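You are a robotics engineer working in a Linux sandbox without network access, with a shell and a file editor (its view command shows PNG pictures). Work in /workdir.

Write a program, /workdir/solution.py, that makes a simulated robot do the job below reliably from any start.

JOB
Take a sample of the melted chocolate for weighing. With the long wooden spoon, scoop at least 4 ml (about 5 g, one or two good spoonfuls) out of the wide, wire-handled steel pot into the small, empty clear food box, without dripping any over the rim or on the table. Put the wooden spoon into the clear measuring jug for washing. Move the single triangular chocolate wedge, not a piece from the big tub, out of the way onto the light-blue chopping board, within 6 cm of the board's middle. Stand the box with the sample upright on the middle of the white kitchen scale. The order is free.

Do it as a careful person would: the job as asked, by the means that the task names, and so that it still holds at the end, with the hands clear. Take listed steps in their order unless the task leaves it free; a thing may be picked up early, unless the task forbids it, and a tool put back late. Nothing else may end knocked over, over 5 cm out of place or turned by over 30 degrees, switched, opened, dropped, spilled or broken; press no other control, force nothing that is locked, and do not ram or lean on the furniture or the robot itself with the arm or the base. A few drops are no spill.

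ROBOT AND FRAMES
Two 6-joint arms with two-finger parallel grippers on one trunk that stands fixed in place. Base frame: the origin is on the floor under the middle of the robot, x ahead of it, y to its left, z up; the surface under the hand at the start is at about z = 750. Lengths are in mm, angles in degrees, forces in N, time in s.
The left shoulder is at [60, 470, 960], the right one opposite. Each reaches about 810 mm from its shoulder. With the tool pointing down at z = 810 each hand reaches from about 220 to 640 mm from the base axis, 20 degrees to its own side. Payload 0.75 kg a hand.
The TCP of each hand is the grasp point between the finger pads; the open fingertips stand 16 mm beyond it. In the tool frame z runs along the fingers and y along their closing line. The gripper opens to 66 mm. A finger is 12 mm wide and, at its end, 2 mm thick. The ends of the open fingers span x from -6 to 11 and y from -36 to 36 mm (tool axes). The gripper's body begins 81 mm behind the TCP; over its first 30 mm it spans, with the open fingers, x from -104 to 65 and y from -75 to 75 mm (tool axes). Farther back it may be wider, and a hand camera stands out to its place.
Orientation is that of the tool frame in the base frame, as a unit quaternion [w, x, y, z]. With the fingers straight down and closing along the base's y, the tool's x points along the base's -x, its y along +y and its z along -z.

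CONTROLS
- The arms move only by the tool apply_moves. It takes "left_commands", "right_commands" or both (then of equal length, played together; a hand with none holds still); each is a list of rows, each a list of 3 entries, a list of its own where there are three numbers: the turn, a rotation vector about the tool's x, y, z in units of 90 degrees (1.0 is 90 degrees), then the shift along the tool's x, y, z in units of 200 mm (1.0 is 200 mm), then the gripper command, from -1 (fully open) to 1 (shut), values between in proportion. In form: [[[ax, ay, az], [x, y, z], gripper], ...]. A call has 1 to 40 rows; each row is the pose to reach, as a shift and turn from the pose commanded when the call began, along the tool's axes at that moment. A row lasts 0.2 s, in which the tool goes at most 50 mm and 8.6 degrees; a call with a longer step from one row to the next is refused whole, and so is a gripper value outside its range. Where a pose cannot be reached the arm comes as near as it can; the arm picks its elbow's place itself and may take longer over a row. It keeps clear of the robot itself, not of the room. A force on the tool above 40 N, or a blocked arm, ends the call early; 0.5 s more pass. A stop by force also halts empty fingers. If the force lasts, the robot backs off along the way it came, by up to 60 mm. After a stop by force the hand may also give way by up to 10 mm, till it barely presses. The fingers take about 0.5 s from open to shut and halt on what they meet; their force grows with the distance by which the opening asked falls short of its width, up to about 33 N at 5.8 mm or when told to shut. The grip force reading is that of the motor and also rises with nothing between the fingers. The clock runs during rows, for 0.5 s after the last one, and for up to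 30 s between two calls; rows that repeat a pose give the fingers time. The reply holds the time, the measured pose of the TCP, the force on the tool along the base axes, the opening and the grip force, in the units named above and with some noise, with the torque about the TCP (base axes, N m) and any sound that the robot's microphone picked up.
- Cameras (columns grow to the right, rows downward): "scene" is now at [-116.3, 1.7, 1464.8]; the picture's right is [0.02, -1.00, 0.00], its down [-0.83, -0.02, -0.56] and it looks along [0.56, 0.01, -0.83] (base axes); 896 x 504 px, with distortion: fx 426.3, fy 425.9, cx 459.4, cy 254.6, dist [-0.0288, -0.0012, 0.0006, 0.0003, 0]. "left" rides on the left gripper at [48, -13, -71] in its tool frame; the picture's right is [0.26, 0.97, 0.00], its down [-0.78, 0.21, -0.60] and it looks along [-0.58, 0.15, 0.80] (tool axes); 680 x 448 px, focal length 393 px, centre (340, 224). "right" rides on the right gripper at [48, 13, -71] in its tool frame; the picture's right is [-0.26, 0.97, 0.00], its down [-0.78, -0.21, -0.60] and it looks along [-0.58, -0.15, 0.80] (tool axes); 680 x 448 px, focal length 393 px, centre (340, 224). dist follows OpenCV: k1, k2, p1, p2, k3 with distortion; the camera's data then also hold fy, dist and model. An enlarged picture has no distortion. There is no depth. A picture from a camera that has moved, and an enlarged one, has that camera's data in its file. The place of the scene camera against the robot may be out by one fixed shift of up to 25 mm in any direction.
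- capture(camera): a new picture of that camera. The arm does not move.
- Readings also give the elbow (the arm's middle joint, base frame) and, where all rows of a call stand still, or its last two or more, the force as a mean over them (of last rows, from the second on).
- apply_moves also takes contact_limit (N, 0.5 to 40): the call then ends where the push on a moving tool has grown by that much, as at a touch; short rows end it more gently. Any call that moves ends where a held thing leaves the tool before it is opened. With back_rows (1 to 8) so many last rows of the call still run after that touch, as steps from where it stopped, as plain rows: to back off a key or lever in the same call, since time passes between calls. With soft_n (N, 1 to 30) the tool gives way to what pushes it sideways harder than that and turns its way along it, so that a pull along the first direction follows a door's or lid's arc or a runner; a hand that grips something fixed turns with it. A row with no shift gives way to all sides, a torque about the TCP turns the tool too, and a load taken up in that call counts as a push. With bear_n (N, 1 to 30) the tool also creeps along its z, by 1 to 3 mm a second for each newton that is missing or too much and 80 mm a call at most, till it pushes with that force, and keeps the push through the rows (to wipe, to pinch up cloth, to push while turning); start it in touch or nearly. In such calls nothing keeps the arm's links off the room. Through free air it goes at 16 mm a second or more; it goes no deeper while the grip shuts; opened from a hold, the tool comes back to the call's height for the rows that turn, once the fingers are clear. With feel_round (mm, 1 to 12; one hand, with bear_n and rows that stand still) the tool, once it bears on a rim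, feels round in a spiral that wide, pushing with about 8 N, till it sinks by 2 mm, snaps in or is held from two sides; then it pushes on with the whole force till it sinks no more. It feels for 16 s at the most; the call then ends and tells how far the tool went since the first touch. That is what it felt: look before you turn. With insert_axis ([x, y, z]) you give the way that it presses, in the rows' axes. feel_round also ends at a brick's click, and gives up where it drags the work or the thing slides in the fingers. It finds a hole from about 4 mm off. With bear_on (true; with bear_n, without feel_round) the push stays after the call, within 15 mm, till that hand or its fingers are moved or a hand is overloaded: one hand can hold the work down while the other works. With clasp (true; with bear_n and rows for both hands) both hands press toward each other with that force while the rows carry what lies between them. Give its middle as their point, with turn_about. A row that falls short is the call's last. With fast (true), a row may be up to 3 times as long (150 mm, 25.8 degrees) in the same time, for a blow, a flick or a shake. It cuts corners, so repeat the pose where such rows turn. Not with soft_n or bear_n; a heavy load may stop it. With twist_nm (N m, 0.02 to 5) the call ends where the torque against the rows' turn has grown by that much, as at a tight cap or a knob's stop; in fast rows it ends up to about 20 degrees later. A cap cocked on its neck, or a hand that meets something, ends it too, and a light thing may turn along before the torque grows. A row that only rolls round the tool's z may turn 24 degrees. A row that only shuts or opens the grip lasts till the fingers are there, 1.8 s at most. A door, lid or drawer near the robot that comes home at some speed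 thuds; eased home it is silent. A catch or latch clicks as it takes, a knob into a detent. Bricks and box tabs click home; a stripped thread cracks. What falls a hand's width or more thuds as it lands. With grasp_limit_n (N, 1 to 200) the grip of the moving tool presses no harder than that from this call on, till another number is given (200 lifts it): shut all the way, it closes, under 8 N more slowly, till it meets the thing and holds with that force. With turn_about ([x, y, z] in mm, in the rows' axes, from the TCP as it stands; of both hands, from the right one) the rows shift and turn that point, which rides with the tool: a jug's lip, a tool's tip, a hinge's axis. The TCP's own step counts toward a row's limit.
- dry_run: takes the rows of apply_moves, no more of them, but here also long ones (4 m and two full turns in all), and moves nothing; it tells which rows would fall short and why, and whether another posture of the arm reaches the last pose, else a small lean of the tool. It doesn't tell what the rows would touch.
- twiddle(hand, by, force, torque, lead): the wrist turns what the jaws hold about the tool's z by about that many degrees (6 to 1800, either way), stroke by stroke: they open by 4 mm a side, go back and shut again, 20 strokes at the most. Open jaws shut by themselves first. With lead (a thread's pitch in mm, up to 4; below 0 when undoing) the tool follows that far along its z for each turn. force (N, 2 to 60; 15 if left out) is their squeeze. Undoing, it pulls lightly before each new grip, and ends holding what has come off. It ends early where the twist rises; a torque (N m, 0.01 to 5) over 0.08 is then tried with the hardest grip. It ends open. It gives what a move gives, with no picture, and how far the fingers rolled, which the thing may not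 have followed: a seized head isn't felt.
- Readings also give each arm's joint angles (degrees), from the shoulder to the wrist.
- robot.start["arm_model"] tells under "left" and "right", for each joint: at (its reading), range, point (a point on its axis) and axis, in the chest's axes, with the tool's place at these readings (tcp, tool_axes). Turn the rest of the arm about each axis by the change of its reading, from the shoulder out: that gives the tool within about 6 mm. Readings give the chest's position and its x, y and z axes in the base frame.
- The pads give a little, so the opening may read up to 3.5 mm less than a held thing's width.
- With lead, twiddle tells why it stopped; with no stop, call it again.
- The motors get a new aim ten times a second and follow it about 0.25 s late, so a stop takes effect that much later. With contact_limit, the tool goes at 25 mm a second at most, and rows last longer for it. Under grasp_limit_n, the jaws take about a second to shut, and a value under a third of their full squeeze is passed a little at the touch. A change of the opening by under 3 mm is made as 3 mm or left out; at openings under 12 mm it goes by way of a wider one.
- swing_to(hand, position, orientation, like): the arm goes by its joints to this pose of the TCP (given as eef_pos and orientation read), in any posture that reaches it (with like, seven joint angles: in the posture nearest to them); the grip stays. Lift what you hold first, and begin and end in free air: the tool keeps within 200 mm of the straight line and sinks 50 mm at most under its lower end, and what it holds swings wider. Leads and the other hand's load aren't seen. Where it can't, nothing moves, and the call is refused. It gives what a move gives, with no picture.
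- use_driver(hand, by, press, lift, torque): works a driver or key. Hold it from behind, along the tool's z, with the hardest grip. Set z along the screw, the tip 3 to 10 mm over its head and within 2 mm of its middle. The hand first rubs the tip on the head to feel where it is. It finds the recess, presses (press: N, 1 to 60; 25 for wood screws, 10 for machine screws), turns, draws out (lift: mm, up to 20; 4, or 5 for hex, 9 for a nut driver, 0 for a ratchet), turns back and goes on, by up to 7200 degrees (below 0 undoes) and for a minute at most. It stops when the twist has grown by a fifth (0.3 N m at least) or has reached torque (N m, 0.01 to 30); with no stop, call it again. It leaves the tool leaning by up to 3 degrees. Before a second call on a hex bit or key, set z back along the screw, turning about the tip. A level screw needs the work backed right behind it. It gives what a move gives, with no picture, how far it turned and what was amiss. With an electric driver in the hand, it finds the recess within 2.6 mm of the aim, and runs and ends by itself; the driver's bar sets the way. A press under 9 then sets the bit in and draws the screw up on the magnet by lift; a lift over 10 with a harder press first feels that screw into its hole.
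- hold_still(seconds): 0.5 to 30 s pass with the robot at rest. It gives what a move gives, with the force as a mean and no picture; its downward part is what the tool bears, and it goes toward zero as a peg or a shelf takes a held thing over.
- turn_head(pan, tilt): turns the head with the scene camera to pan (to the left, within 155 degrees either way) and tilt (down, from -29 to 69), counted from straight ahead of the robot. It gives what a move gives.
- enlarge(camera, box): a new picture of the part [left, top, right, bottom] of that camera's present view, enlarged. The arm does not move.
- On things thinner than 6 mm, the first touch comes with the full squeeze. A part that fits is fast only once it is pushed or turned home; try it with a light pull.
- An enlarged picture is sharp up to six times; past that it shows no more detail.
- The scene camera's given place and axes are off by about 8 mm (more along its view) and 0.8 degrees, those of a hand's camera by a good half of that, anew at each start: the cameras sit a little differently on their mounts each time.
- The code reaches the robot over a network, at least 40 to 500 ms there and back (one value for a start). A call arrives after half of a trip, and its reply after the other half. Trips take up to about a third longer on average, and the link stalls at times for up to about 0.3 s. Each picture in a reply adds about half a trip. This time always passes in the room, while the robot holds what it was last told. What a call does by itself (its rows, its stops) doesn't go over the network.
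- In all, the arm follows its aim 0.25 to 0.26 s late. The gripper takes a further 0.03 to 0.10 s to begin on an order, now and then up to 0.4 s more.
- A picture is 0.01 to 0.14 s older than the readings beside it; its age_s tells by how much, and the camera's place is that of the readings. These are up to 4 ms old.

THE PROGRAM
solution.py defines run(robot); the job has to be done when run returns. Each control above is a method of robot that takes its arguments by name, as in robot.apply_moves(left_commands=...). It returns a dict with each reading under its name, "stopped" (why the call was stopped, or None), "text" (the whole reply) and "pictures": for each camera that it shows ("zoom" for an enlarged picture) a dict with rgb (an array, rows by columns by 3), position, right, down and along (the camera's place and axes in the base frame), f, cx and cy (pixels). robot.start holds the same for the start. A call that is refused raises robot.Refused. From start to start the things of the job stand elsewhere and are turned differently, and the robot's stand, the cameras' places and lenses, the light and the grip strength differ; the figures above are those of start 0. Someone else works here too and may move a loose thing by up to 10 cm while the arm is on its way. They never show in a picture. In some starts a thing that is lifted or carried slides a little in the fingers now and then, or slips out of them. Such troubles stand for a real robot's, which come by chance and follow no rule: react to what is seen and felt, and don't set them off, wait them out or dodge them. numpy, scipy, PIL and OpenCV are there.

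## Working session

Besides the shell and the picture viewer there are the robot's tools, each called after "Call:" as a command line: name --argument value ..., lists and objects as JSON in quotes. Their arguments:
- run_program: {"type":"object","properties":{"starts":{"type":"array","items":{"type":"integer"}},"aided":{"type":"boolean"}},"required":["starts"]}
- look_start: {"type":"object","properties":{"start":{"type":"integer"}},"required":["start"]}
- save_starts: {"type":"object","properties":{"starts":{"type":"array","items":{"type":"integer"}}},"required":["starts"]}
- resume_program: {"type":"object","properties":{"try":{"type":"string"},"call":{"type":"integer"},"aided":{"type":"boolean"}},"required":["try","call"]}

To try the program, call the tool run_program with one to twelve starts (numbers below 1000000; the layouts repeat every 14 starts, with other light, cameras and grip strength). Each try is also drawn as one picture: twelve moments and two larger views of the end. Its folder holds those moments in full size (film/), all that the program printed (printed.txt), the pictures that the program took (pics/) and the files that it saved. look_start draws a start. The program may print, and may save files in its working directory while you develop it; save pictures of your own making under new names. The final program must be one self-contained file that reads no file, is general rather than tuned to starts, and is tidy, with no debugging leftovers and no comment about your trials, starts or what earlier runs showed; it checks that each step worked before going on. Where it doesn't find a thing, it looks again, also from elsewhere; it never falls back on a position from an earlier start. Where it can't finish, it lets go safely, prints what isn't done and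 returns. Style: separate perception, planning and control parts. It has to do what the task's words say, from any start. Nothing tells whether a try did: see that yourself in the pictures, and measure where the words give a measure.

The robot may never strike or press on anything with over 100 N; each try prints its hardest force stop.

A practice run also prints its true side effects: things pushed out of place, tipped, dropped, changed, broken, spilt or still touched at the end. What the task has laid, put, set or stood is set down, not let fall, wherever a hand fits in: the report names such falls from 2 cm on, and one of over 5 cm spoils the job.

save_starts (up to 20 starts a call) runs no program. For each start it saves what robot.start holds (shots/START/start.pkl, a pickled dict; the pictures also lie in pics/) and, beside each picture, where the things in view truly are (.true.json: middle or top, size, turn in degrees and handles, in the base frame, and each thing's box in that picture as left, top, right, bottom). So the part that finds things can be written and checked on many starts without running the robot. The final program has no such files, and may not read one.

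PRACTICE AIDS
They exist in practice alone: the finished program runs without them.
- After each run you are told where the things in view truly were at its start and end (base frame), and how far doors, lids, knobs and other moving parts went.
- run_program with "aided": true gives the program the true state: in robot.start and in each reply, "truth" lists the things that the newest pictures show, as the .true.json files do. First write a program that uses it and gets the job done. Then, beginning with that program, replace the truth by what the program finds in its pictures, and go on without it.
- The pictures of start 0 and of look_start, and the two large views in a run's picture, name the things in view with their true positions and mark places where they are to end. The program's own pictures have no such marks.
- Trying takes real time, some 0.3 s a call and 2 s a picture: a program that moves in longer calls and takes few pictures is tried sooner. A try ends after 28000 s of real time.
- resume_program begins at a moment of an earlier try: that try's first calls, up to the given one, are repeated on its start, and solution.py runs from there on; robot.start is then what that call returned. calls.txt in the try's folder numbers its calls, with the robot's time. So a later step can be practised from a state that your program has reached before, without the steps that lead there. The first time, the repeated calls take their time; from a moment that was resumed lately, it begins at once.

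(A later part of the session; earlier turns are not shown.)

```bash
cd /workdir; cat src/e_job.py
```

```text
# ----------------------------------------------------------------------------------------------
# The job
# ----------------------------------------------------------------------------------------------

TABLE_PARTS = (((450, 200), (260, 220)), ((430, -200), (260, 240)))
SIDE_POST = np.array([215.0, 275.0, 965.0])
VESSELS = (POT, BOX, JUG)
PAN_MIDDLE = 18.0
SMALL_SLIDES = ((3, 3, 3, 3, 1.5, 1), (7, 5, 5, 5, 5, 2), (12, 6, 6, 6, 16, 3))
LARGE_SLIDES = ((25, 12, 12, 8, 35, 5), (12, 8, 8, 25, 12, 4))
# Chocolate is measured by the area that it covers, in square mm; it lies about 4 mm deep.
ENOUGH_PUDDLE = 1150.0
LEAST_SPOONFUL = (1750, 1750, 1750, 1750, 1680, 1600, 1500, 1300, 450)  # by the number of dips so far


class Scene:
    """Keeps track of where the things stand."""

    def __init__(self, robot):
        self.left, self.right = self.arms = Arm(robot, "left"), Arm(robot, "right")
        self.eyes = Eyes(robot, self.arms)
        self.things = {}
        self.last_seen = {}
        self.missed_at = {}
        self.missing = set()
        self.side_post = None

    def note(self, thing, pose):
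        self.things[thing] = pose
        self.last_seen[thing] = pose.at
        self.missing.discard(thing)

    def park(self, arm):
        """Takes a hand out of the scene camera's sight."""
        place = Pose(arm.linkage.shoulder + [240, -10 * arm.linkage.sign, 120], FINGERS_DOWN)
        if arm.tool.gap(place)[0] > 40:
            arm.travel(place, self.things)

    def is_watching(self):
        return self.side_post is not None and max(self.left.reading.gap(self.side_post)) < 1.0

    def watch_from_side(self):
        """Posts the left hand where its camera sees the pot and the box from the side."""
        if not self.is_watching():
            arm, target = self.left, (self.place(POT).at + self.place(BOX).at) / 2 + 105 * UP
            arm.set_opening(FULLY_OPEN)
            arm.travel(outlook(arm.linkage, arm.side, SIDE_POST, target, self.things), self.things)
            self.check_still([POT, BOX])
            self.eyes.set_up_side(without(self.things, WEDGE), POT)
            self.side_post = arm.reading

    def table_views(self):
        return [(self.eyes.area(centre, np.add(reach, 30)), centre, reach) for centre, reach in TABLE_PARTS]

    def spot(self, thing, views):
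        """Notes the thing's place if one of the views (each with the middle and reach to search) shows it."""
        best = max((search(view, thing, centre, reach, self.things) for view, centre, reach in views),
                   key=lambda sighting: sighting.score)
        if best.score >= thing.least_score:
            self.note(thing, best.pose)
        return best.score >= thing.least_score

    def survey(self):
        """Looks over the whole table."""
        for arm in self.arms:
            if not self.things:
                self.eyes.from_hand(arm)
            if not arm.held and not (arm is self.left and self.is_watching()):
                self.park(arm)
        if not self.things:
            self.eyes.face_table()
            self.eyes.level_camera(TABLE_PARTS)
        views = self.table_views()
        for thing in (SCALE, BOARD, BOX, POT, JUG, SPOON, WEDGE):
            if thing not in (self.left.held, self.right.held):
                self.spot(thing, views)

    def outlooks(self, thing):
        """Views in which to look for a thing: near its last place, over the table, and from above with each hand."""
        if thing in self.last_seen:
            centre = self.last_seen[thing]
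            yield [(self.eyes.area(centre, [STRAY + 0.7 * thing.radius] * 2), centre, (STRAY, STRAY))]
        for arm in self.arms:
            if not arm.held:
                self.park(arm)
        yield self.table_views()
        for arm, (centre, reach) in zip(self.arms, TABLE_PARTS):
            if not arm.held:
                target = np.array([*centre, TABLE])
                place = target + [-60, -110 * arm.linkage.sign, 380]
                arm.set_opening(FULLY_OPEN)
                arm.travel(outlook(arm.linkage, arm.side, place, target, self.things), self.things)
                view, _ = self.eyes.from_hand_among(arm, without(self.things, thing))
                self.park(arm)
                yield [(view, centre, reach)]

    def find(self, thing):
        if not any(self.spot(thing, views) for views in self.outlooks(thing)):
            raise Trouble(f"the {thing.name} is not to be seen")
        return self.things[thing]

    def place(self, thing):
        return self.things[thing] if thing in self.things and thing not in self.missing else self.find(thing)

    def check_still(self, things, view=None, within=5.0):
        """Makes sure that none of the things has been moved, as far as they show.

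        A thing that was missed once and then found where it had been is hard to see, and is judged less strictly.
        """
        things = [thing for thing in things if thing in self.things]
        view = view or self.eyes.close_up(
            np.vstack([corners(self.things[thing].at, [90 + 0.6 * thing.radius] * 2, 80) for thing in things]), 18.0)
        for arm in self.arms:
            if arm.held:
                view.hide(carried(arm.load, arm.tool), 8.0)
        for thing in things:
            old = self.things[thing]
            elusive = thing in self.missed_at and max(self.missed_at[thing].gap(old)) < 5
            new = track(view, thing, self.things, 25.0 if elusive else within)
            if new is not old and (new is not None or within < 10 and not elusive):
                self.missed_at[thing] = old
                if new is None:
                    self.missing.add(thing)
                else:
                    self.note(thing, new)
                raise Trouble(f"the {thing.name} has been moved")

    def align(self, arm, thing, grasp, spread, blur):
        """Finds the hand's true place against the thing, with the hand's camera, and returns its view."""
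        view, error = self.eyes.from_hand_among(arm, self.things, spread, blur)
        pose = self.things[thing]
        rest, score = camera_error(view, pose.at, placed(thing.edges, pose), (2, 2, 1, 0.2, 0.2, 1), 8.0)
        view.camera, error = rest @ view.camera, rest @ error
        self.check_still([thing], view, 12.0)
        if score < 0.55 * thing.least_score:
            raise Trouble(f"the {thing.name} is not under the hand")
        spot = Pose((pose @ grasp.tool).at, pose.axes)
        from_tool = (error @ arm.tool).inverse() @ spot
        arm.observe(lambda tool, _: spot.miss(tool @ from_tool), (1.2, 1.2, 3, 1.2, 1.2, 1.2))
        return view


class Handler:
    """Takes things up and sets them down with one arm."""

    def __init__(self, scene, arm):
        self.scene, self.arm, self.things = scene, arm, scene.things
        self.taken_from = None

    def approach(self, thing, grasp):
        """Brings the open hand just short of its grip, in stages, looking at each."""
        arm, scene, tool = self.arm, self.scene, self.things[thing] @ grasp.tool
        near = [other for other, pose in self.things.items()
                if other is thing or other in VESSELS and np.linalg.norm(pose.at - tool.at) < 280]

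        def look(spread):
            scene.check_still(near)
            view = scene.align(arm, thing, grasp, spread, 14.0)
            if thing is SPOON:
                scene.check_still([JUG], view, 20.0)

        arm.set_opening(FULLY_OPEN)
        arm.travel(first_look(arm.linkage, tool, 165 if thing is SPOON else 95, self.things), self.things)
        look((14, 14, 4))
        if thing is SPOON:
            arm.set_opening(grasp.opening)
            arm.reach(backed(tool, 85), 12.0, 8.0)
            look((6, 6, 3))
        arm.reach(backed(tool, 55), 10.0, 5.0)
        scene.align(arm, thing, grasp, (5, 5, 3), 10.0)
        arm.set_opening(grasp.opening)
        arm.reach(backed(tool, 32), 8.0, 2.5)
        scene.align(arm, thing, grasp, (2.5, 2.5, 2), 8.0)

    def take(self, thing, grasp):
        self.approach(thing, grasp)
        arm, tool = self.arm, self.things[thing] @ grasp.tool
        if grasp.grounded:
            arm.reach(backed(tool, 7 + abs(tool.axes[2, 1]) * grasp.opening / 2), 6.0, 5.0)
            for opening in (24, 16):
                arm.set_opening(opening)
                arm.touch_down(25)
                arm.ease_off()
            arm.observe(lambda hand, _: hand.at[2] - tool.at[2] - 1.0, [1.0])
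        else:
            arm.reach(tool, 6.0, 4.0)
        arm.set_opening(0)
        arm.held, arm.grasp = thing, grasp
        arm.belief.take_hold(grasp.tool.moved(UP * (arm.tool.at[2] - tool.at[2])).inverse())
        self.taken_from = self.things.pop(thing)
        arm.check_hold()

    def set_down(self, target):
        arm, tool = self.arm, target @ self.arm.in_hand.inverse()
        arm.reach(tool.moved(UP * 12), 8.0, 3.0)
        arm.check_hold()
        arm.lower(arm.tool.at[2] - tool.at[2] + 1)
        self.scene.note(arm.held, target)
        arm.held = None
        arm.set_opening(arm.grasp.opening)
        arm.reach(backed(arm.tool, 70), 12.0, 10.0)

    def put(self, target, support=None):
        """Carries the held thing, just high enough, to its place on the support."""
        arm, height = self.arm, max(self.taken_from.at[2], target.at[2]) + 22
        arm.reach(arm.tool.moved(UP * max(0.0, height - (arm.tool @ arm.in_hand).at[2])), 8.0, 8.0)
        arm.check_hold()
        over = target.moved(UP * (height - target.at[2]))
        arm.travel(over @ arm.in_hand.inverse(), without(self.things, support, SCALE))
        arm.check_hold()
        if support:
            self.scene.check_still([support])
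        self.set_down(target)

    def get_clear(self):
        """After a trouble: notes a lost thing, and draws the hand or the spoon back from what is near."""
        arm = self.arm
        if arm.held:
            arm.wait(0.6)
        if arm.held and not arm.holds():
            self.scene.last_seen[arm.held] = (arm.tool @ arm.in_hand).at
            arm.held = None
        if arm.held is SPOON:
            tip = (arm.tool @ arm.in_hand).point(SPOON_TIP, 0, 0)
            in_jug = JUG in self.things and np.linalg.norm((tip - self.things[JUG].at)[:2]) < 90
            rise = TABLE + (JUG_RIM if in_jug else BOX_RIM) + 40 - tip[2]
            if rise > 0:
                arm.reach(arm.tool.moved(UP * rise), 10.0, 15.0)
        elif not arm.held and arm.tool.at[2] < 880:
            arm.set_opening(max(arm.opening, arm.grasp.opening if arm.grasp else 0))
            arm.reach(backed(arm.tool, 70), 10.0, 15.0)

    def put_back(self):
        if self.arm.held:
            self.put(self.taken_from)

    def let_go(self):
        """Sets the held thing down where it is."""
        if self.arm.held:
            pose = self.arm.tool @ self.arm.in_hand
            self.set_down(standing(*pose.at[:2], pose.yaw, floor_under(pose.at, self.things)))


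class Porter(Handler):
    """The left arm's work: the wedge and the box."""

    def wedge_is_placed(self):
        if self.arm.held:
            return False
        self.scene.park(self.arm)
        board, wedge = self.scene.find(BOARD), self.scene.find(WEDGE)
        return wedge.at[2] == TABLE + BOARD_TOP and np.linalg.norm((wedge.at - board.at)[:2]) < 42

    def move_wedge(self):
        arm, board = self.arm, self.scene.place(BOARD).at
        start = self.taken_from if arm.held else self.things[WEDGE]
        others = without(self.things, WEDGE, SCALE, BOARD)
        spot = board + 12 * unit((arm.linkage.shoulder - board) * [1, 1, 0])
        places = [standing(*spot[:2], yaw, TABLE + BOARD_TOP) for yaw in range(0, 360, 15)]

        def place_cost(place, tool):
            return (strain(arm.linkage, [place @ tool, backed(place @ tool, 70)], others, FULLY_OPEN)
                    + abs(wrap(place.yaw - start.yaw)) / 45)

        if not arm.held:
            self.take(WEDGE, easiest(wedge_grasps(), lambda grasp: grasp_strain(arm.linkage, grasp, start, others)
                                     + min(place_cost(place, grasp.tool) for place in places), "take the wedge"))
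        self.put(easiest(places, lambda place: place_cost(place, arm.in_hand.inverse()), "the board"), BOARD)

    def box_is_placed(self):
        if self.arm.held:
            return False
        self.scene.park(self.arm)
        scale, box = self.scene.find(SCALE), self.scene.find(BOX)
        return np.linalg.norm(box.at - scale.point(PAN_MIDDLE, 0, SCALE_TOP)) < 16

    def weigh_box(self):
        arm, scale = self.arm, self.scene.place(SCALE)
        start = self.taken_from if arm.held else self.things[BOX]
        place = scale @ standing(PAN_MIDDLE, 0, 180 * round(wrap(start.yaw - scale.yaw) / 180), SCALE_TOP)
        others = without(self.things, BOX, SCALE)
        if not arm.held:
            self.take(BOX, easiest(box_grasps(), lambda grasp: sum(
                grasp_strain(arm.linkage, grasp, pose, others) for pose in (start, place)), "take the box"))
        self.put(place, SCALE)


class Sampler(Handler):
    """The right arm's work: the spoon."""

    def __init__(self, scene, arm):
        super().__init__(scene, arm)
        self.dipped = False
        self.dips = 0
        self.puddle = 0.0
        self.lean_bearing = None

    def spoon(self):
        return self.arm.tool @ self.arm.in_hand

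    def guide(self, poses, step):
        """Leads the held spoon through the poses."""
        self.arm.follow([pose @ self.arm.in_hand.inverse() for pose in level_way([self.spoon(), *poses], step)])
        self.arm.check_hold()

    def transit(self, last):
        return level_transit(self.arm.linkage, self.arm.in_hand, self.spoon(), last, self.things)

    def look_at_spoon(self, *vessels):
        """Finds the held spoon from above and from the side, checks the vessels' places, and returns the view from above."""
        arm, eyes, spoon = self.arm, self.scene.eyes, self.spoon()
        ends = spoon.place([[SPOON_TIP, 0, 0], [-SPOON_TIP, 0, 0]])
        around = [corners(self.things[vessel].at, [vessel.solids[0][1] / 2 + 25] * 2, 60) for vessel in vessels]
        for margin, spreads, least_score in ((45, SMALL_SLIDES, 0.88), (130, SMALL_SLIDES + LARGE_SLIDES, 0.72)):
            points = np.vstack([ends + side * margin for side in np.vstack([np.eye(3), -np.eye(3)])])
            above = eyes.close_up(np.vstack([points, *around]))
            views = [view for view in (above, eyes.from_side(points)) if view.shows(placed(SPOON.edges, spoon)).mean() > 0.2]
            sightings = held_spoon(views, spoon, arm.tool, spreads) if views else []
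            if sightings and np.mean([sighting.score for sighting in sightings]) > least_score:
                break
        else:
            raise Trouble("the spoon is not to be seen in the hand")
        gauges = sum((spoon_gauges(view, sighting.pose) for view, sighting in zip(views, sightings)), [])
        arm.observe(lambda tool, in_hand: [gauge(tool @ in_hand) for gauge, _ in gauges], [noise for _, noise in gauges])
        above.hide(arm.balls(), 12.0)
        self.scene.check_still(vessels, above)
        return above

    def take_spoon(self):
        arm = self.arm
        self.dipped, self.lean_bearing = False, None
        for most in (45, 75, 150):
            self.scene.park(arm)
            spoon, others = self.scene.find(SPOON), without(self.things, SPOON)
            grasp = best_scooping_grasp(arm.linkage, spoon, others, most)
            if grasp:
                break
            grasp, place = spoon_shift(arm.linkage, spoon, others)
            self.take(SPOON, grasp)
            arm.reach(arm.tool.moved(UP * 10), 4.0, 8.0)
            self.set_down(place)
        else:
            raise Trouble("no free way to take the spoon")
        self.take(SPOON, grasp)
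        arm.reach(arm.tool.moved(UP * 165), 12.0, 8.0)
        arm.renew_aim()
        arm.check_hold()

    def go_over_pot(self):
        """Brings the spoon level over the pot and returns the yaw and the stations for dipping it."""
        costs = scoop_options(self.arm.linkage, self.arm.in_hand, self.things)
        yaw, ease = easiest(costs, costs.get, "the pot")
        self.guide(self.transit(tip_way(self.things[POT], yaw, [ABOVE_POT])[0])[:-1], 18.0)
        return yaw, into_pot(ease)

    def scoop(self):
        pot, (yaw, dip) = self.things[POT], self.go_over_pot()
        self.look_at_spoon(POT, JUG)
        self.guide(tip_way(pot, yaw, dip[:2]), 12.0)
        self.look_at_spoon(POT)
        self.guide(tip_way(pot, yaw, dip[1:]), 7.0)
        if self.spoon().point(SPOON_TIP, 0, SPOON_AXIS)[2] > TABLE + dip[-1][1] + 2.5:
            self.guide(tip_way(pot, yaw, dip[-1:]), 7.0)
        self.guide(tip_way(pot, yaw, SCOOP, SCOOP_ROLL), 5.0)
        self.dipped, self.dips = True, self.dips + 1
        self.look_at_spoon(POT)
        self.guide(tip_way(pot, yaw, SCOOP[-1:]), 5.0)
        self.arm.wait(4.0)
        self.guide(tip_way(pot, yaw, [OVER_POT]), 6.0)

    def spoonful(self):
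        return spoonful_area(self.look_at_spoon(POT, BOX), self.spoon()) if self.dipped else 0

    def fill_spoon(self):
        while self.dips < len(LEAST_SPOONFUL):
            if self.spoonful() >= LEAST_SPOONFUL[self.dips]:
                return
            self.scoop()
        raise Trouble("the spoon comes up empty")

    def pour(self, vessel):
        arm, place = self.arm, self.scene.place(vessel)
        bearing = arm.linkage.bearing(place.at)
        yaw, side = easiest([(bearing + turned, side) for turned in range(-40, 41, 10) for side in (-1, 1)],
                            lambda way: spoon_strain(arm.linkage, arm.in_hand, pour_way(place, *way), self.things, vessel)
                            + abs(way[0] - bearing) / 10, f"the {vessel.name}")
        way = pour_way(place, yaw, side)
        self.guide(self.transit(way[0].moved(UP * 12)), 12.0)
        self.look_at_spoon(vessel)
        self.dipped = False
        self.guide(way, 8.0)
        arm.wait(5.0)
        self.guide(way[-2::-1], 8.0)
        self.look_at_spoon(BOX, POT)

    def has_sample(self):
        return self.puddle >= ENOUGH_PUDDLE

    def add_spoonful(self):
        for vessel in (POT, BOX):
            self.scene.place(vessel)
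        self.scene.watch_from_side()
        if not self.arm.held:
            self.take_spoon()
            self.scene.watch_from_side()
        self.fill_spoon()
        self.pour(BOX)
        self.go_over_pot()
        box = self.things[BOX]
        self.puddle = puddle_area(self.scene.eyes.area(box.at, (100, 100), BOX_RIM), box)

    def spoon_is_in_jug(self):
        if self.arm.held or self.lean_bearing is None:
            return False
        self.scene.park(self.arm)
        jug = self.things[JUG]
        view = self.scene.eyes.close_up(np.vstack([corners(jug.at, (70, 70), 0), corners(jug.at, (140, 140), 270)[1::2]]))
        return leaning_spoon_score(view, jug, self.lean_bearing) > 0.75

    def spoon_to_jug(self):
        arm = self.arm
        if not arm.held:
            self.take_spoon()
        if self.dipped:
            self.scene.watch_from_side()
            self.pour(POT)
        if JUG in self.scene.missing:
            self.scene.park(arm)
        self.scene.place(JUG)
        self.scene.watch_from_side()
        self.scene.check_still([JUG])
        poses = jug_way(arm.linkage, arm.in_hand, self.spoon(), self.things)
        self.guide(poses[:-4], 18.0)
        self.look_at_spoon(JUG)
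        self.guide(poses[-4:-2], 12.0)
        self.look_at_spoon(JUG)
        self.lean_bearing = poses[-1].yaw + 180
        self.guide(poses[-3:], 9.0)
        arm.held = None
        arm.set_opening(36)
        arm.reach(backed(arm.tool, 60), 10.0, 10.0)
        arm.reach(arm.tool.moved(UP * 60), 15.0, 10.0)


class Job:
    """Runs the steps, each until it is seen to be done."""

    def __init__(self, robot):
        self.troubles = (Trouble, robot.Refused)
        self.scene = Scene(robot)
        self.porter, self.sampler = Porter(self.scene, self.scene.left), Sampler(self.scene, self.scene.right)

    def attempt(self, action):
        """The action's result, or False after a trouble, from which it recovers."""
        try:
            return action()
        except self.troubles as trouble:
            print(f"Trouble: {trouble}")
            self.recover()
            return False

    def recover(self):
        for action in (self.porter.get_clear, self.sampler.get_clear, self.scene.survey):
            try:
                action()
            except self.troubles as trouble:
                print(f"Trouble: {trouble}")

    def achieve(self, is_done, act, tries):
        def step(last):
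            if is_done():
                return True
            if not last:
                act()
            return False

        return any(self.attempt(lambda: step(count == tries)) for count in range(tries + 1))

    def free_hand(self, handler):
        for action in (handler.put_back, handler.let_go, lambda: self.scene.park(handler.arm)):
            self.attempt(action)

    def run(self):
        """Returns what is not done."""
        porter, sampler = self.porter, self.sampler
        self.attempt(self.scene.survey)
        for thing in (SCALE, BOARD, *VESSELS):
            self.attempt(lambda: self.scene.place(thing))
        self.achieve(porter.wedge_is_placed, porter.move_wedge, 5)
        self.free_hand(porter)
        sampler.arm.belief.learn_from(porter.arm.belief)
        done = {"4 ml of chocolate in the box": self.achieve(sampler.has_sample, sampler.add_spoonful, 10),
                "the spoon in the jug": self.achieve(sampler.spoon_is_in_jug, sampler.spoon_to_jug, 7)}
        self.free_hand(sampler)
        for goal, is_done, act in (("the wedge on the board", porter.wedge_is_placed, porter.move_wedge),
                                   ("the box on the scale", porter.box_is_placed, porter.weigh_box)):
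            done[goal] = self.achieve(is_done, act, 5)
            self.free_hand(porter)
        return [goal for goal in done if not done[goal]]


def run(robot):
    undone = Job(robot).run()
    print("Not done: " + ", ".join(undone) if undone else "The job is done.")
```

```bash
cd /workdir; cat src/a_base.py src/b_see.py
```

```text
"""Takes a sample of melted chocolate for weighing.

Parts: geometry, perception, planning, control, the job. Lengths are in mm, angles in degrees.
"""
from dataclasses import dataclass

import cv2
import numpy as np
from scipy.spatial.transform import Rotation

# ----------------------------------------------------------------------------------------------
# Geometry
# ----------------------------------------------------------------------------------------------

TABLE = 750.0
UP = np.array([0.0, 0.0, 1.0])
FINGERS_DOWN = np.diag([-1.0, 1.0, -1.0])


class Trouble(Exception):
    """A step did not work."""


def turn(axis, angle):
    """Rotation matrices about the axis 0, 1 or 2, for one angle or an array of them."""
    angle = np.radians(np.asarray(angle, float))
    i, j = (axis + 1) % 3, (axis + 2) % 3
    out = np.zeros(angle.shape + (3, 3))
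    out[..., axis, axis] = 1
    out[..., i, i] = out[..., j, j] = np.cos(angle)
    out[..., j, i] = np.sin(angle)
    out[..., i, j] = -np.sin(angle)
    return out


def attitude(yaw, pitch=0.0, roll=0.0):
    """Axes turned by yaw about z, then nose down by pitch, then by roll about the nose."""
    return turn(2, yaw) @ turn(1, pitch) @ turn(0, roll)


def from_rotvec(vector):
    return Rotation.from_rotvec(vector, degrees=True).as_matrix()


def to_rotvec(axes):
    return Rotation.from_matrix(axes).as_rotvec(degrees=True)


def wrap(angle):
    return (angle + 180.0) % 360.0 - 180.0


def heading(vector):
    return float(np.degrees(np.arctan2(vector[1], vector[0])))


def unit(vectors):
    return vectors / (np.linalg.norm(vectors, axis=-1, keepdims=True) + 1e-9)


@dataclass(frozen=True, eq=False)
class Pose:
    """A frame: its origin and, as columns, its axes. Both may be stacks of many."""
    at: np.ndarray
    axes: np.ndarray

    def __matmul__(self, inner):
        return Pose(self.at + (self.axes @ inner.at[..., None])[..., 0], self.axes @ inner.axes)

    def inverse(self):
        back = np.swapaxes(self.axes, -1, -2)
        return Pose(-(back @ self.at[..., None])[..., 0], back)

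    def place(self, points):
        """Points of this frame (N by 3) in the outer frame."""
        return np.asarray(points, float) @ np.swapaxes(self.axes, -1, -2) + self.at[..., None, :]

    def point(self, x, y, z):
        return self.at + self.axes @ np.array([x, y, z], float)

    def moved(self, shift):
        return Pose(self.at + shift, self.axes)

    def toward(self, other, part):
        spin = from_rotvec(part * to_rotvec(self.axes.T @ other.axes))
        return Pose(self.at + part * (other.at - self.at), self.axes @ spin)

    def gap(self, other):
        """Distance and angle to the other pose."""
        return (float(np.linalg.norm(other.at - self.at)),
                float(np.linalg.norm(to_rotvec(self.axes.T @ other.axes))))

    def miss(self, other):
        """The shift and the turn from this pose to the other, along this one's axes."""
        step = self.inverse() @ other
        return np.r_[step.at, to_rotvec(step.axes)]

    @property
    def yaw(self):
        return heading(self.axes[:, 0])

    @property
    def pitch(self):
        return float(-np.degrees(np.arcsin(self.axes[2, 0])))


LEVEL = Pose(np.zeros(3), np.eye(3))


def standing(x, y, yaw, z=TABLE):
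    """The pose of a thing that stands level."""
    return Pose(np.stack(np.broadcast_arrays(x, y, z), -1).astype(float), turn(2, yaw))


# ----------------------------------------------------------------------------------------------
# Perception: the things' outlines are fitted to the edges in the pictures
# ----------------------------------------------------------------------------------------------

def pieces_of(line):
    """The pieces (N, 2, 3) between the points of a line."""
    return np.stack([line[:-1], line[1:]], 1)


def strokes(corners, z, closed=True, step=4.0):
    """Short pieces along a polygon at the height z."""
    corners = np.asarray(corners, float)
    if closed:
        corners = np.vstack([corners, corners[:1]])
    run = np.r_[0, np.cumsum(np.linalg.norm(np.diff(corners, axis=0), axis=1))]
    marks = np.linspace(0, run[-1], max(2, int(run[-1] / step) + 1))
    return pieces_of(np.stack([np.interp(marks, run, corners[:, 0]), np.interp(marks, run, corners[:, 1]),
                               np.full(len(marks), float(z))], 1))


def arc(radius, first=0.0, last=360.0, centre=(0.0, 0.0)):
    angles = np.radians(np.linspace(first, last, 2 + int(abs(last - first) / 6)))
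    return np.stack([np.cos(angles), np.sin(angles)], 1) * radius + centre


def rounded(length, width, radius, centre=(0.0, 0.0)):
    inner = np.array([length, width]) / 2 - radius
    signs = ((1, 1), (-1, 1), (-1, -1), (1, -1))
    return np.vstack([arc(radius, 90 * k, 90 * k + 90, inner * sign + centre) for k, sign in enumerate(signs)])


def mirrored(corners, z, step=4.0):
    """An open line and its mirror image across the x axis."""
    corners = np.asarray(corners, float)
    return np.vstack([strokes(corners, z, False, step), strokes(corners * [1, -1], z, False, step)])


@dataclass(frozen=True, eq=False)
class Shape:
    """A thing in its own frame, whose origin lies on what the thing stands on.

    edges are what a camera sees of it. solids are the upright rounded blocks that enclose it:
    middle x, length, width, corner radius, height. period is the turn after which it looks the same.
    """
    name: str
    period: float
    least_score: float
    solids: tuple
    edges: np.ndarray

    @property
    def radius(self):
        return float(np.linalg.norm(self.edges[..., :2], axis=-1).max())


STRAY = 115.0  # how far a thing is first looked for around its last place
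SCALE_TOP, BOARD_TOP, WEDGE_TOP, BOX_RIM, POT_RIM, JUG_RIM = 18.0, 8.0, 23.0, 60.0, 57.0, 144.0
WEDGE_CORNERS = np.array([[33.0, 12.7], [-27.0, 16.7], [-6.0, -29.4]])
SPOON_TIP, SPOON_AXIS, SPOON_LIP, SPOON_BELLY = 149.5, 6.0, 10.5, 9.5
SPOON_BOWL, SPOON_BOWL_HALF = 107.0, np.array([42.4, 24.0])

SCALE = Shape("kitchen scale", 360, 0.8, ((0, 220, 170, 19, 21),), np.vstack([
    strokes(rounded(221, 170, 19), SCALE_TOP - 1),
    strokes(rounded(25, 61, 1, (-85.5, 0.5)), SCALE_TOP),
    strokes(arc(9.5, centre=(-86, -54.5)), SCALE_TOP + 2)]))
BOARD = Shape("chopping board", 360, 0.75, ((0, 146, 260, 14, 8),), np.vstack([
    strokes(rounded(146, 236, 14, (1, 12)), BOARD_TOP),
    strokes(rounded(126, 191, 12, (2, -1)), BOARD_TOP),
    strokes(rounded(60, 14, 6.9, (2, 110.5)), BOARD_TOP)]))
BOX = Shape("food box", 180, 0.62, ((0, 162, 90, 25, 61),), np.vstack([
    strokes(rounded(162, 90, 25), BOX_RIM),
    strokes(rounded(153, 81, 21), BOX_RIM),
    strokes(rounded(143, 72, 20), 1)]))
POT = Shape("melting pot", 360, 0.55,
            ((0, 140, 140, 70, 58), (118, 110, 38, 12, 69), (-80, 34, 34, 3, 60)), np.vstack([
    mirrored(np.vstack([arc(65.5, 0, 72), [[0, 71]], arc(65.5, 108, 180)]), POT_RIM),
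    strokes(arc(53.5), POT_RIM - 3),
    mirrored([[68, 18.5], [130, 14], [160, 13.5], [168, 7], [169, 0]], 63),
    mirrored([[68, 15], [130, 10.5], [158, 10]], 63),
    mirrored([[-68, 16], [-92, 16]], POT_RIM)]))
JUG = Shape("measuring jug", 360, 0.55,
            ((0, 122, 122, 61, 145), (70, 64, 28, 8, 145), (-55, 34, 30, 14, 145)), np.vstack([
    mirrored(np.vstack([arc(59.5, 0, 140), [[-69, 7], [-71, 0]]]), JUG_RIM),
    mirrored([[55, 11], [82, 11]], JUG_RIM - 5),
    strokes(arc(49.5), 2)]))
SPOON = Shape("wooden spoon", 360, 0.9, ((0, 299, 14, 7, 13), (107, 85, 48, 24, 16)), np.vstack([
    strokes(arc(SPOON_BOWL_HALF, -160, 160, (SPOON_BOWL, 0)), SPOON_LIP, False),
    mirrored([[60, 5.4], [-146, 6.3], [-SPOON_TIP, 0]], SPOON_AXIS)]))
WEDGE = Shape("chocolate wedge", 360, 0.85, ((0, 66, 66, 33, 23),), strokes(WEDGE_CORNERS, WEDGE_TOP, step=2))
TINTS = {WEDGE: (WEDGE.edges[:, 0] * [0.6, 0.6, 1], 0.12, 0.76),
         SPOON: (np.array([(x, 0, 10) for x in range(-140, 140, 10)]), 0.3, 1.02)}
FINGER_OUTLINE = np.array([[14.8, 16.1, -16], [8.1, 2.8, 16], [8.1, 0, 16], [-1.4, 0, 16], [-19.2, 4.8, -34]])


def finger_outlines(width):
    """The fingers' outlines as the hand's camera sees them, in the tool's frame."""
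    return [(FINGER_OUTLINE + [0, width / 2, 0]) * [1, side, 1] for side in (-1, 1)]


def edge_field(rgb, noise=2.5):
    """Each pixel's edge as (cos, sin) of twice its direction, scaled by its local contrast."""
    smooth = cv2.GaussianBlur(rgb, (0, 0), 1.0)
    gx = cv2.Sobel(smooth, cv2.CV_32F, 1, 0, scale=1 / 8)
    gy = cv2.Sobel(smooth, cv2.CV_32F, 0, 1, scale=1 / 8)
    xx, yy, xy = (gx * gx).sum(2), (gy * gy).sum(2), (gx * gy).sum(2)
    around = cv2.GaussianBlur(xx + yy, (0, 0), 2.5)
    return np.dstack([yy - xx, -2 * xy]) / (0.5 * (xx + yy + around) + noise ** 2)[..., None]


def doubled(vectors):
    x, y = vectors[..., 0], vectors[..., 1]
    return np.stack([x * x - y * y, 2 * x * y], -1) / (x * x + y * y + 1e-9)[..., None]


def sample(image, pixels):
    flat = pixels.reshape(-1, pixels.shape[-2], 2).astype(np.float32)
    return cv2.remap(image, flat, None, cv2.INTER_LINEAR).reshape(pixels.shape[:-1] + image.shape[2:])


class View:
    """A picture and its camera, whose frame has x to the picture's right and z along the view.

    fix is the motion from where the camera is said to be to where it is.
    """

    def __init__(self, picture, fix=LEVEL):
        self.rgb = np.ascontiguousarray(np.asarray(picture["rgb"], np.float32)[..., :3])
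        self.camera = fix @ Pose(np.array(picture["position"], float),
                                 np.array([picture["right"], picture["down"], picture["along"]], float).T)
        self.focal = np.array([picture["f"], picture.get("fy", picture["f"])], float)
        self.centre = np.array([picture["cx"], picture["cy"]], float)
        self.radial = np.array(picture.get("dist", (0.0, 0.0))[:2], float)
        self.clear = np.ones(self.rgb.shape[:2], np.float32)
        self.fields = {}

    def project(self, points):
        local = (points - self.camera.at) @ self.camera.axes
        flat = local[..., :2] / np.maximum(local[..., 2:], 1.0)
        if self.radial.any():
            square = np.minimum((flat ** 2).sum(-1, keepdims=True), 3.0)
            flat = flat * (1 + self.radial[0] * square + self.radial[1] * square ** 2)
        return self.centre + self.focal * flat

    def pixel_size(self, point):
        return float(np.linalg.norm(point - self.camera.at) / self.focal[0])

    def hide(self, balls, margin):
        """Marks what lies behind the balls (x, y, z, radius) as not to be seen."""
        for ball in balls:
            if (ball[:3] - self.camera.at) @ self.camera.axes[:, 2] > ball[3] + margin:
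                u, v = np.clip(self.project(ball[:3]), -9999, 9999).astype(int)
                cv2.circle(self.clear, (int(u), int(v)), int((ball[3] + margin) / self.pixel_size(ball[:3])), 0, -1)
        self.fields = {}

    def hide_fingers(self, width):
        """The same for the fingers, in a view that is given in the tool's frame."""
        for outline in finger_outlines(width):
            pixels = self.project(outline)
            pixels[[0, -1]] += 8 * (pixels[[0, -1]] - pixels[[1, -2]])
            cv2.fillPoly(self.clear, [pixels.astype(np.int32)], 0)
            cv2.polylines(self.clear, [pixels.astype(np.int32)], False, 0, int(3 / self.pixel_size(outline[2])))
        self.fields = {}

    def shows(self, pieces):
        return sample(self.clear, self.project(pieces.mean(-2))) > 0.5

    def field(self, blur):
        """The edge field, blurred by about that many pixels."""
        level = 0 if blur < 0.7 else 1 + int(np.round(2 * np.log2(max(blur, 1.0))))
        if level not in self.fields:
            if level == 0:
                self.fields[0] = edge_field(self.rgb) * self.clear[..., None]
            else:
                sigma = 2 ** ((level - 1) / 2)
                self.fields[level] = cv2.GaussianBlur(self.field(0), (0, 0), sigma) * np.hypot(1, sigma / 1.6)
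        return self.fields[level]

    def support(self, pieces, blur=0.0):
        """How well the picture's edges follow each of the pieces (..., N, 2, 3)."""
        ends = self.project(pieces.reshape(-1, 3)).reshape(pieces.shape[:-1] + (2,))
        first, last = ends[..., 0, :], ends[..., 1, :]
        return (sample(self.field(blur), (first + last) / 2) * doubled(last - first)).sum(-1)

    def from_above(self, centre, reach, z, step):
        """The plane at the height z around the centre, and where it is seen. Columns go with x, rows with y."""
        x, y = np.meshgrid(*(c + np.arange(-r, r + step / 2, step) for c, r in zip(centre, reach)))
        pixels = self.project(np.dstack([x, y, np.full(x.shape, z)])).astype(np.float32)
        plan = cv2.remap(self.rgb, pixels, None, cv2.INTER_LINEAR, borderMode=cv2.BORDER_REPLICATE)
        return plan, sample(self.clear, pixels)


def placed(edges, pose):
    points = pose.place(edges.reshape(-1, 3))
    return points.reshape(points.shape[:-2] + edges.shape)


def all_edges(things):
    return np.vstack([placed(thing.edges, pose) for thing, pose in things.items()])


def climb(merit, first, spread, rounds=10, count=120):
    """Cross-entropy search; merit(candidates, narrowing) rates a batch of parameter vectors."""
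    rng = np.random.default_rng(0)
    mean, cover = np.array(first, float), np.diag(np.square(spread, dtype=float))
    for k in range(rounds):
        draws = rng.multivariate_normal(np.zeros(len(mean)), cover, count // 2, method="cholesky")
        batch = mean + np.vstack([draws, -draws])
        best = batch[np.argsort(merit(batch, 0.72 ** k))[-count // 6:]]
        cover = 0.7 * np.cov(best.T) + 0.3 * cover
        mean = best.mean(0)
    return mean


def best_fit(merit, spread, draws=3000, starts=4):
    """The best parameters around zero, from the likeliest of many draws. Returns them and their merit."""
    spread = np.asarray(spread, float)

    def weighed(batch, narrowing):
        return merit(batch, narrowing) - 0.006 * np.square(batch / spread).sum(1)

    batch = np.random.default_rng(0).normal(size=(draws, len(spread))) * spread
    rating = np.concatenate([weighed(part, 1.5) for part in np.array_split(batch, 1 + draws // 500)])
    fits = np.array([climb(weighed, first, 0.4 * spread, 12, 100) for first in batch[np.argsort(rating)[-starts:]]])
    best = fits[np.argmax(weighed(fits, 0.0))]
    return best, float(merit(best[None], 0.0)[0])


def candidates(view, thing, centre, reach, floor, count=6, cell=3.0):
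    """The likeliest places (x, y, yaw) of a thing's middle within the reach around the centre."""
    half = int(thing.radius / cell) + 2
    cells = np.ceil(np.asarray(reach) / cell).astype(int) + half
    middles, runs = thing.edges.mean(1), thing.edges[:, 1] - thing.edges[:, 0]
    levels = np.round(middles[:, 2] / 6)
    layers = []
    for level in np.unique(levels):
        own = levels == level
        plan, seen = view.from_above(centre, cells * cell, floor + middles[own, 2].mean(), cell / 3)
        field = edge_field(plan) * seen[..., None]
        layers.append((own, cv2.split(cv2.GaussianBlur(field, (0, 0), 2.0)[::3, ::3].astype(np.float32))))
    best = best_yaw = None
    for yaw in np.arange(0, thing.period, min(8.0, np.degrees(1.5 * cell / thing.radius))):
        spin = turn(2, yaw).T
        spots = np.round((middles @ spin)[:, :2] / cell).astype(int) + half
        weights = doubled(runs @ spin)
        total = 0
        for own, channels in layers:
            for k, channel in enumerate(channels):
                kernel = np.zeros((2 * half + 1,) * 2, np.float32)
                np.add.at(kernel, (spots[own, 1], spots[own, 0]), weights[own, k])
                total = total + cv2.matchTemplate(channel, kernel, cv2.TM_CCORR)
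        if best is None:
            best, best_yaw = total, np.zeros(total.shape)
        best_yaw[total > best] = yaw
        best = np.maximum(best, total)
    rows, columns = np.nonzero(best == cv2.dilate(best, np.ones((7, 7), np.uint8)))
    order = np.argsort(-best[rows, columns])[:count]
    corner = np.asarray(centre[:2]) - (cells - half) * cell
    return [(corner[0] + cell * c, corner[1] + cell * r, best_yaw[r, c])
            for r, c in zip(rows[order], columns[order])]


@dataclass(frozen=True, eq=False)
class Sighting:
    """A pose, how well the picture bears it out, and how much of the thing is in sight there."""
    pose: Pose
    score: float
    seen: float


def sighting_of(view, edges, pose, least_seen=0.5):
    pieces = placed(edges, pose)
    seen = float(view.shows(pieces).mean())
    return Sighting(pose, float(view.support(pieces, 0.6 / view.pixel_size(pose.at)).mean() / max(seen, least_seen)), seen)


def settle_outline(view, thing, guess, floor, slack=0.0):
    """Fits a thing near the guess (x, y, yaw). With slack, it may lie that much nearer or farther."""
    start = np.array([guess[0], guess[1], floor])
    blur = 2.0 / view.pixel_size(start)
    nearer = (view.camera.at - start) / (view.camera.at[2] - floor)

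    def poses(batch):
        return standing(batch[..., 0], batch[..., 1], batch[..., 2], floor).moved(slack * batch[..., 3:] * nearer)

    def merit(batch, narrowing):
        return view.support(placed(thing.edges, poses(batch)), blur * narrowing).mean(-1)

    best = climb(merit, (*guess, 0.0), [3, 3, np.degrees(3 / thing.radius), 1], 11 if slack else 7, 60)
    return sighting_of(view, thing.edges, poses(best))


def floor_under(point, things):
    """The height of what lies under a point: the scale, the board or the table."""
    for support, top in ((SCALE, SCALE_TOP), (BOARD, BOARD_TOP)):
        if support in things:
            local = things[support].inverse().point(point[0], point[1], TABLE)
            if np.all(np.abs(local[:2]) < np.array(support.solids[0][1:3]) / 2):
                return TABLE + top
    return TABLE


def has_its_colour(view, thing, pose):
    """Whether a thing whose outline is easily mistaken is also as brown as it should be."""
    if thing not in TINTS:
        return True
    points, least, most = TINTS[thing]
    red, _, blue = sample(view.rgb, view.project(pose.place(points))).T + 1
    return least < np.median(np.log(red / blue)) < most


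def search(view, thing, centre, reach, things, slack=0.0):
    """The best sighting of a thing within the reach around the centre; a small one may stand on one of the things."""
    supports, rough = (things, TABLE + SCALE_TOP / 2) if thing in (WEDGE, BOX) else ({}, TABLE)
    fits = []
    for x, y, yaw in candidates(view, thing, centre[:2], reach, rough):
        floor = floor_under((x, y), supports)
        x, y = (x, y) + (view.camera.at[:2] - (x, y)) * (floor - rough) / (view.camera.at[2] - rough)
        fit = settle_outline(view, thing, (x, y, yaw), floor, slack)
        if has_its_colour(view, thing, fit.pose):
            fits.append(fit)
    return max(fits, key=lambda fit: fit.score, default=Sighting(LEVEL, 0.0, 0.0))


def track(view, thing, things, within):
    """The pose of one of the things: as it was unless it is seen elsewhere, None if it is gone."""
    pose = things[thing]
    old = sighting_of(view, thing.edges, pose, 0.05)
    if old.seen > 0.6 and old.score > 1.25 * thing.least_score:
        return pose
    new = search(view, thing, pose.at, (STRAY, STRAY), things)
    if new.score >= thing.least_score and new.score > old.score + 0.15 and (old.seen > 0.2 or new.seen > 0.8):
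        turned = abs(wrap((new.pose.yaw - pose.yaw) * 360 / thing.period)) * thing.period / 360
        return new.pose if new.pose.gap(pose)[0] > within or turned > 15 and within < 10 and new.seen > 0.85 else pose
    return None if old.seen > 0.3 and old.score < 0.55 * thing.least_score else pose


def swivel(pivot, batch):
    """Motions from rows of a shift and a turn about the pivot."""
    spin = from_rotvec(batch[..., 3:])
    return Pose(pivot + batch[..., :3] - spin @ pivot, spin)


def camera_error(view, pivot, pieces, spread, blur):
    """The motion that brings a camera to where it truly is, from known edges in its picture, and a score."""
    pieces = pieces[view.shows(pieces)]
    if len(pieces) < 20:
        return LEVEL, 0.0
    pieces = pieces[::1 + len(pieces) // 260]

    def merit(batch, narrowing):
        return view.support(placed(pieces, swivel(pivot, batch).inverse()), blur * max(narrowing, 0.16)).mean(-1)

    best, score = best_fit(merit, spread)
    return swivel(pivot, best), score


def mount_error(view, width):
    """The same for a hand's camera on its mount, from the fingers in a view that is given in the tool's frame."""
    pieces = np.vstack([pieces_of(np.linspace(outline[k], outline[k + 1], count))
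                        for outline in finger_outlines(width) for k, count in ((0, 14), (2, 9), (3, 16))])

    def errors(batch):
        return swivel(view.camera.at, np.concatenate([batch[..., :3] @ view.camera.axes.T, batch[..., 3:]], -1))

    def merit(batch, narrowing):
        return view.support(placed(pieces, errors(batch).inverse()), 4.0 * max(narrowing, 0.3)).mean(-1)

    best, score = best_fit(merit, (4, 4, 8, 0.25, 0.25, 0.25), 20000, 6)
    return errors(best), score


def spoon_outline(eye):
    """The edges of the spoon in its own frame, as they show to an eye at that place of the frame."""
    half, middle = np.r_[SPOON_BOWL_HALF, SPOON_BELLY], np.array([SPOON_BOWL, 0, SPOON_LIP])
    sight = unit((eye - middle) / half)
    level = unit(np.cross(sight, UP))
    belly = pieces_of(arc(1.0, 0, 180) @ [level, np.cross(sight, level)])
    belly = belly[(belly[:, 0, 2] < -0.3) & (belly[:, 0, 0] > -0.85)]
    bowl = np.vstack([pieces_of(arc(1.0, -160, 160) @ np.eye(3)[:2]), belly])
    bowl[..., 2] += 0.09 * bowl[..., 0] - 0.18 * bowl[..., 0] ** 2
    flat = np.vstack([mirrored([[58, 5.6], [-144, 6.1]], 0, 6), strokes(arc(6.1, 110, 250, (-144.3, 0)), 0, False, 0.9)])
    across = unit(np.cross([1, 0, 0], eye - SPOON_AXIS * UP))
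    return np.vstack([bowl * half + middle, flat[..., :2] @ [[1, 0, 0], across] + SPOON_AXIS * UP])


def fit_spoon(views, near, pivot, spread, blur, draws):
    """The pose of the spoon that the views bear out best, moved from a near one along the pivot's axes."""
    outlines = [spoon_outline(near.inverse().point(*view.camera.at)) for view in views]
    inner = pivot.inverse() @ near

    def poses(batch):
        return pivot @ Pose(batch[..., :3], from_rotvec(batch[..., 3:])) @ inner

    def merit(batch, narrowing):
        spoons = poses(batch)
        return sum(view.support(placed(edges, spoons), max(blur * narrowing, 0.6) / view.pixel_size(pivot.at)).mean(-1)
                   for view, edges in zip(views, outlines))

    return poses(best_fit(merit, spread, draws, 1 + draws // 1000)[0])


def held_spoon(views, expected, tool, spreads):
    """The spoon as each view shows it. The spreads, tried in turn, tell how far it may have slid and turned in the fingers."""
    along = expected.axes[:, 0]
    normal = unit(np.cross(along, tool.axes[:, 1]))
    grip = expected.point((tool.point(0, 0, 12) - expected.at) @ along, 0, SPOON_AXIS)
    pivot = Pose(grip, np.stack([along, np.cross(normal, along), normal], 1))

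    def sighting(view, rough):
        pose = fit_spoon([view], rough, Pose(grip, rough.axes), (3, 3, 3, 4, 1.5, 1.5), 2.0, 2000)
        return sighting_of(view, spoon_outline(pose.inverse().point(*view.camera.at)), pose, 0.25)

    fits = []
    for spread in spreads:
        rough = fit_spoon(views, expected, pivot, spread, 4.0, int(300 * spread[4]) + 1500)
        fits.append([sighting(view, rough) for view in views])
        if np.mean([fit.score for fit in fits[-1]]) > 0.98:
            break
    return max(fits, key=lambda sightings: sum(fit.score for fit in sightings))


def spoon_gauges(view, spoon):
    """What a picture tells of the spoon's pose: functions of a pose that are zero for the true one, with their noise."""
    def gauge(spots, signs, lengthwise, noise):
        ray = unit(spoon.point(*spots[0]) - view.camera.at)
        across = unit(np.cross(ray, spoon.axes[:, 0]))
        way = np.cross(across, ray) if lengthwise else across
        return lambda pose: signs @ (pose.place(spots) - spoon.place(spots)) @ way, noise

    bowl, butt = [(SPOON_BOWL - 12, 0, SPOON_LIP - 2)], [(-SPOON_TIP, 0, SPOON_AXIS)]
    sides = [(SPOON_BOWL, side * SPOON_BOWL_HALF[1], SPOON_LIP) for side in (-1, 1)]
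    shown = view.shows(spoon.place([bowl[0], butt[0]])[:, None])
    return [gauge(bowl, [1], False, 0.8 if shown[0] else 3), gauge(bowl, [1], True, 1.2 if shown[0] else 8),
            gauge(butt, [1], False, 1.8), gauge(butt, [1], True, 2.5 if shown[1] else 30),
            gauge(sides, [1, -1], False, 0.9 + abs(spoon.pitch) / 15 if shown[0] else 30)]


def leaning_spoon_score(view, jug, bearing):
    """How clearly the spoon's handle rises from the jug's floor over its rim, near the bearing."""
    def merit(batch, narrowing):
        around = turn(2, bearing + batch[:, 0])
        tip = jug.at + (around @ (np.tanh(batch[:, 1:4]) * [20, 25, 2] + [-22, 0, 6])[..., None])[..., 0]
        axis = unit(jug.at + around[..., 0] * (52 + batch[:, 4:]) + JUG_RIM * UP - tip)
        line = tip[:, None] + np.arange(130, 2 * SPOON_TIP - 5, 6)[:, None] * axis[:, None]
        across = SPOON_AXIS * unit(np.cross(axis, view.camera.at - tip))[:, None]
        pieces = np.concatenate([np.stack([side[:, :-1], side[:, 1:]], 2) for side in (line - across, line + across)], 1)
        return view.support(pieces, 4.0 * max(narrowing, 0.15) / view.pixel_size(jug.at)).mean(-1)

    return best_fit(merit, (60, 1, 1, 1, 4))[1]


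def puddle_area(view, box):
    """The area in square mm of the largest patch on the box's floor that is darker and browner than the rest."""
    x, y = np.meshgrid(np.arange(-70, 70.5), np.arange(-36, 36.5))
    pixels = view.project(box.place(np.dstack([x, y, np.full(x.shape, 3.0)])))
    red, green, blue = np.moveaxis(sample(cv2.GaussianBlur(view.rgb, (0, 0), 1.0), pixels) + 1, -1, 0)
    brown = np.log(red / blue)
    wet = (green < 0.9 * np.percentile(green, 60)) & (brown > np.percentile(brown, 30) + 0.17)
    wet = (wet & (sample(view.clear, pixels) > 0.5)).astype(np.uint8)
    for operation, size in ((cv2.MORPH_OPEN, 5), (cv2.MORPH_CLOSE, 11)):
        wet = cv2.morphologyEx(wet, operation, cv2.getStructuringElement(cv2.MORPH_ELLIPSE, (size, size)))
    outlines, _ = cv2.findContours(wet, cv2.RETR_EXTERNAL, cv2.CHAIN_APPROX_SIMPLE)
    return max((cv2.contourArea(outline) for outline in outlines), default=0.0)


def spoonful_area(view, spoon):
    """The area in square mm of the spoon's bowl that is much less ruddy than its bare wood."""
    def ruddiness(x, y):
        red, _, blue = sample(view.rgb, view.project(spoon.place(np.stack([x, y, np.full(x.shape, 8.0)], -1)))).T
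        return red - blue

    x, y = np.mgrid[-140:SPOON_TIP, -24:25].reshape(2, -1)
    bowl = np.hypot((x - SPOON_BOWL - 3) / SPOON_BOWL_HALF[0], y / SPOON_BOWL_HALF[1]) < 0.9
    handle = (x < 75) & (np.abs(y) < 4)
    inside = ruddiness(x[bowl], y[bowl])
    wood = max(np.percentile(ruddiness(x[handle], y[handle]), 88), np.percentile(inside, 90))
    return int(((0.1 * wood < inside) & (inside < 0.62 * wood)).sum())
```

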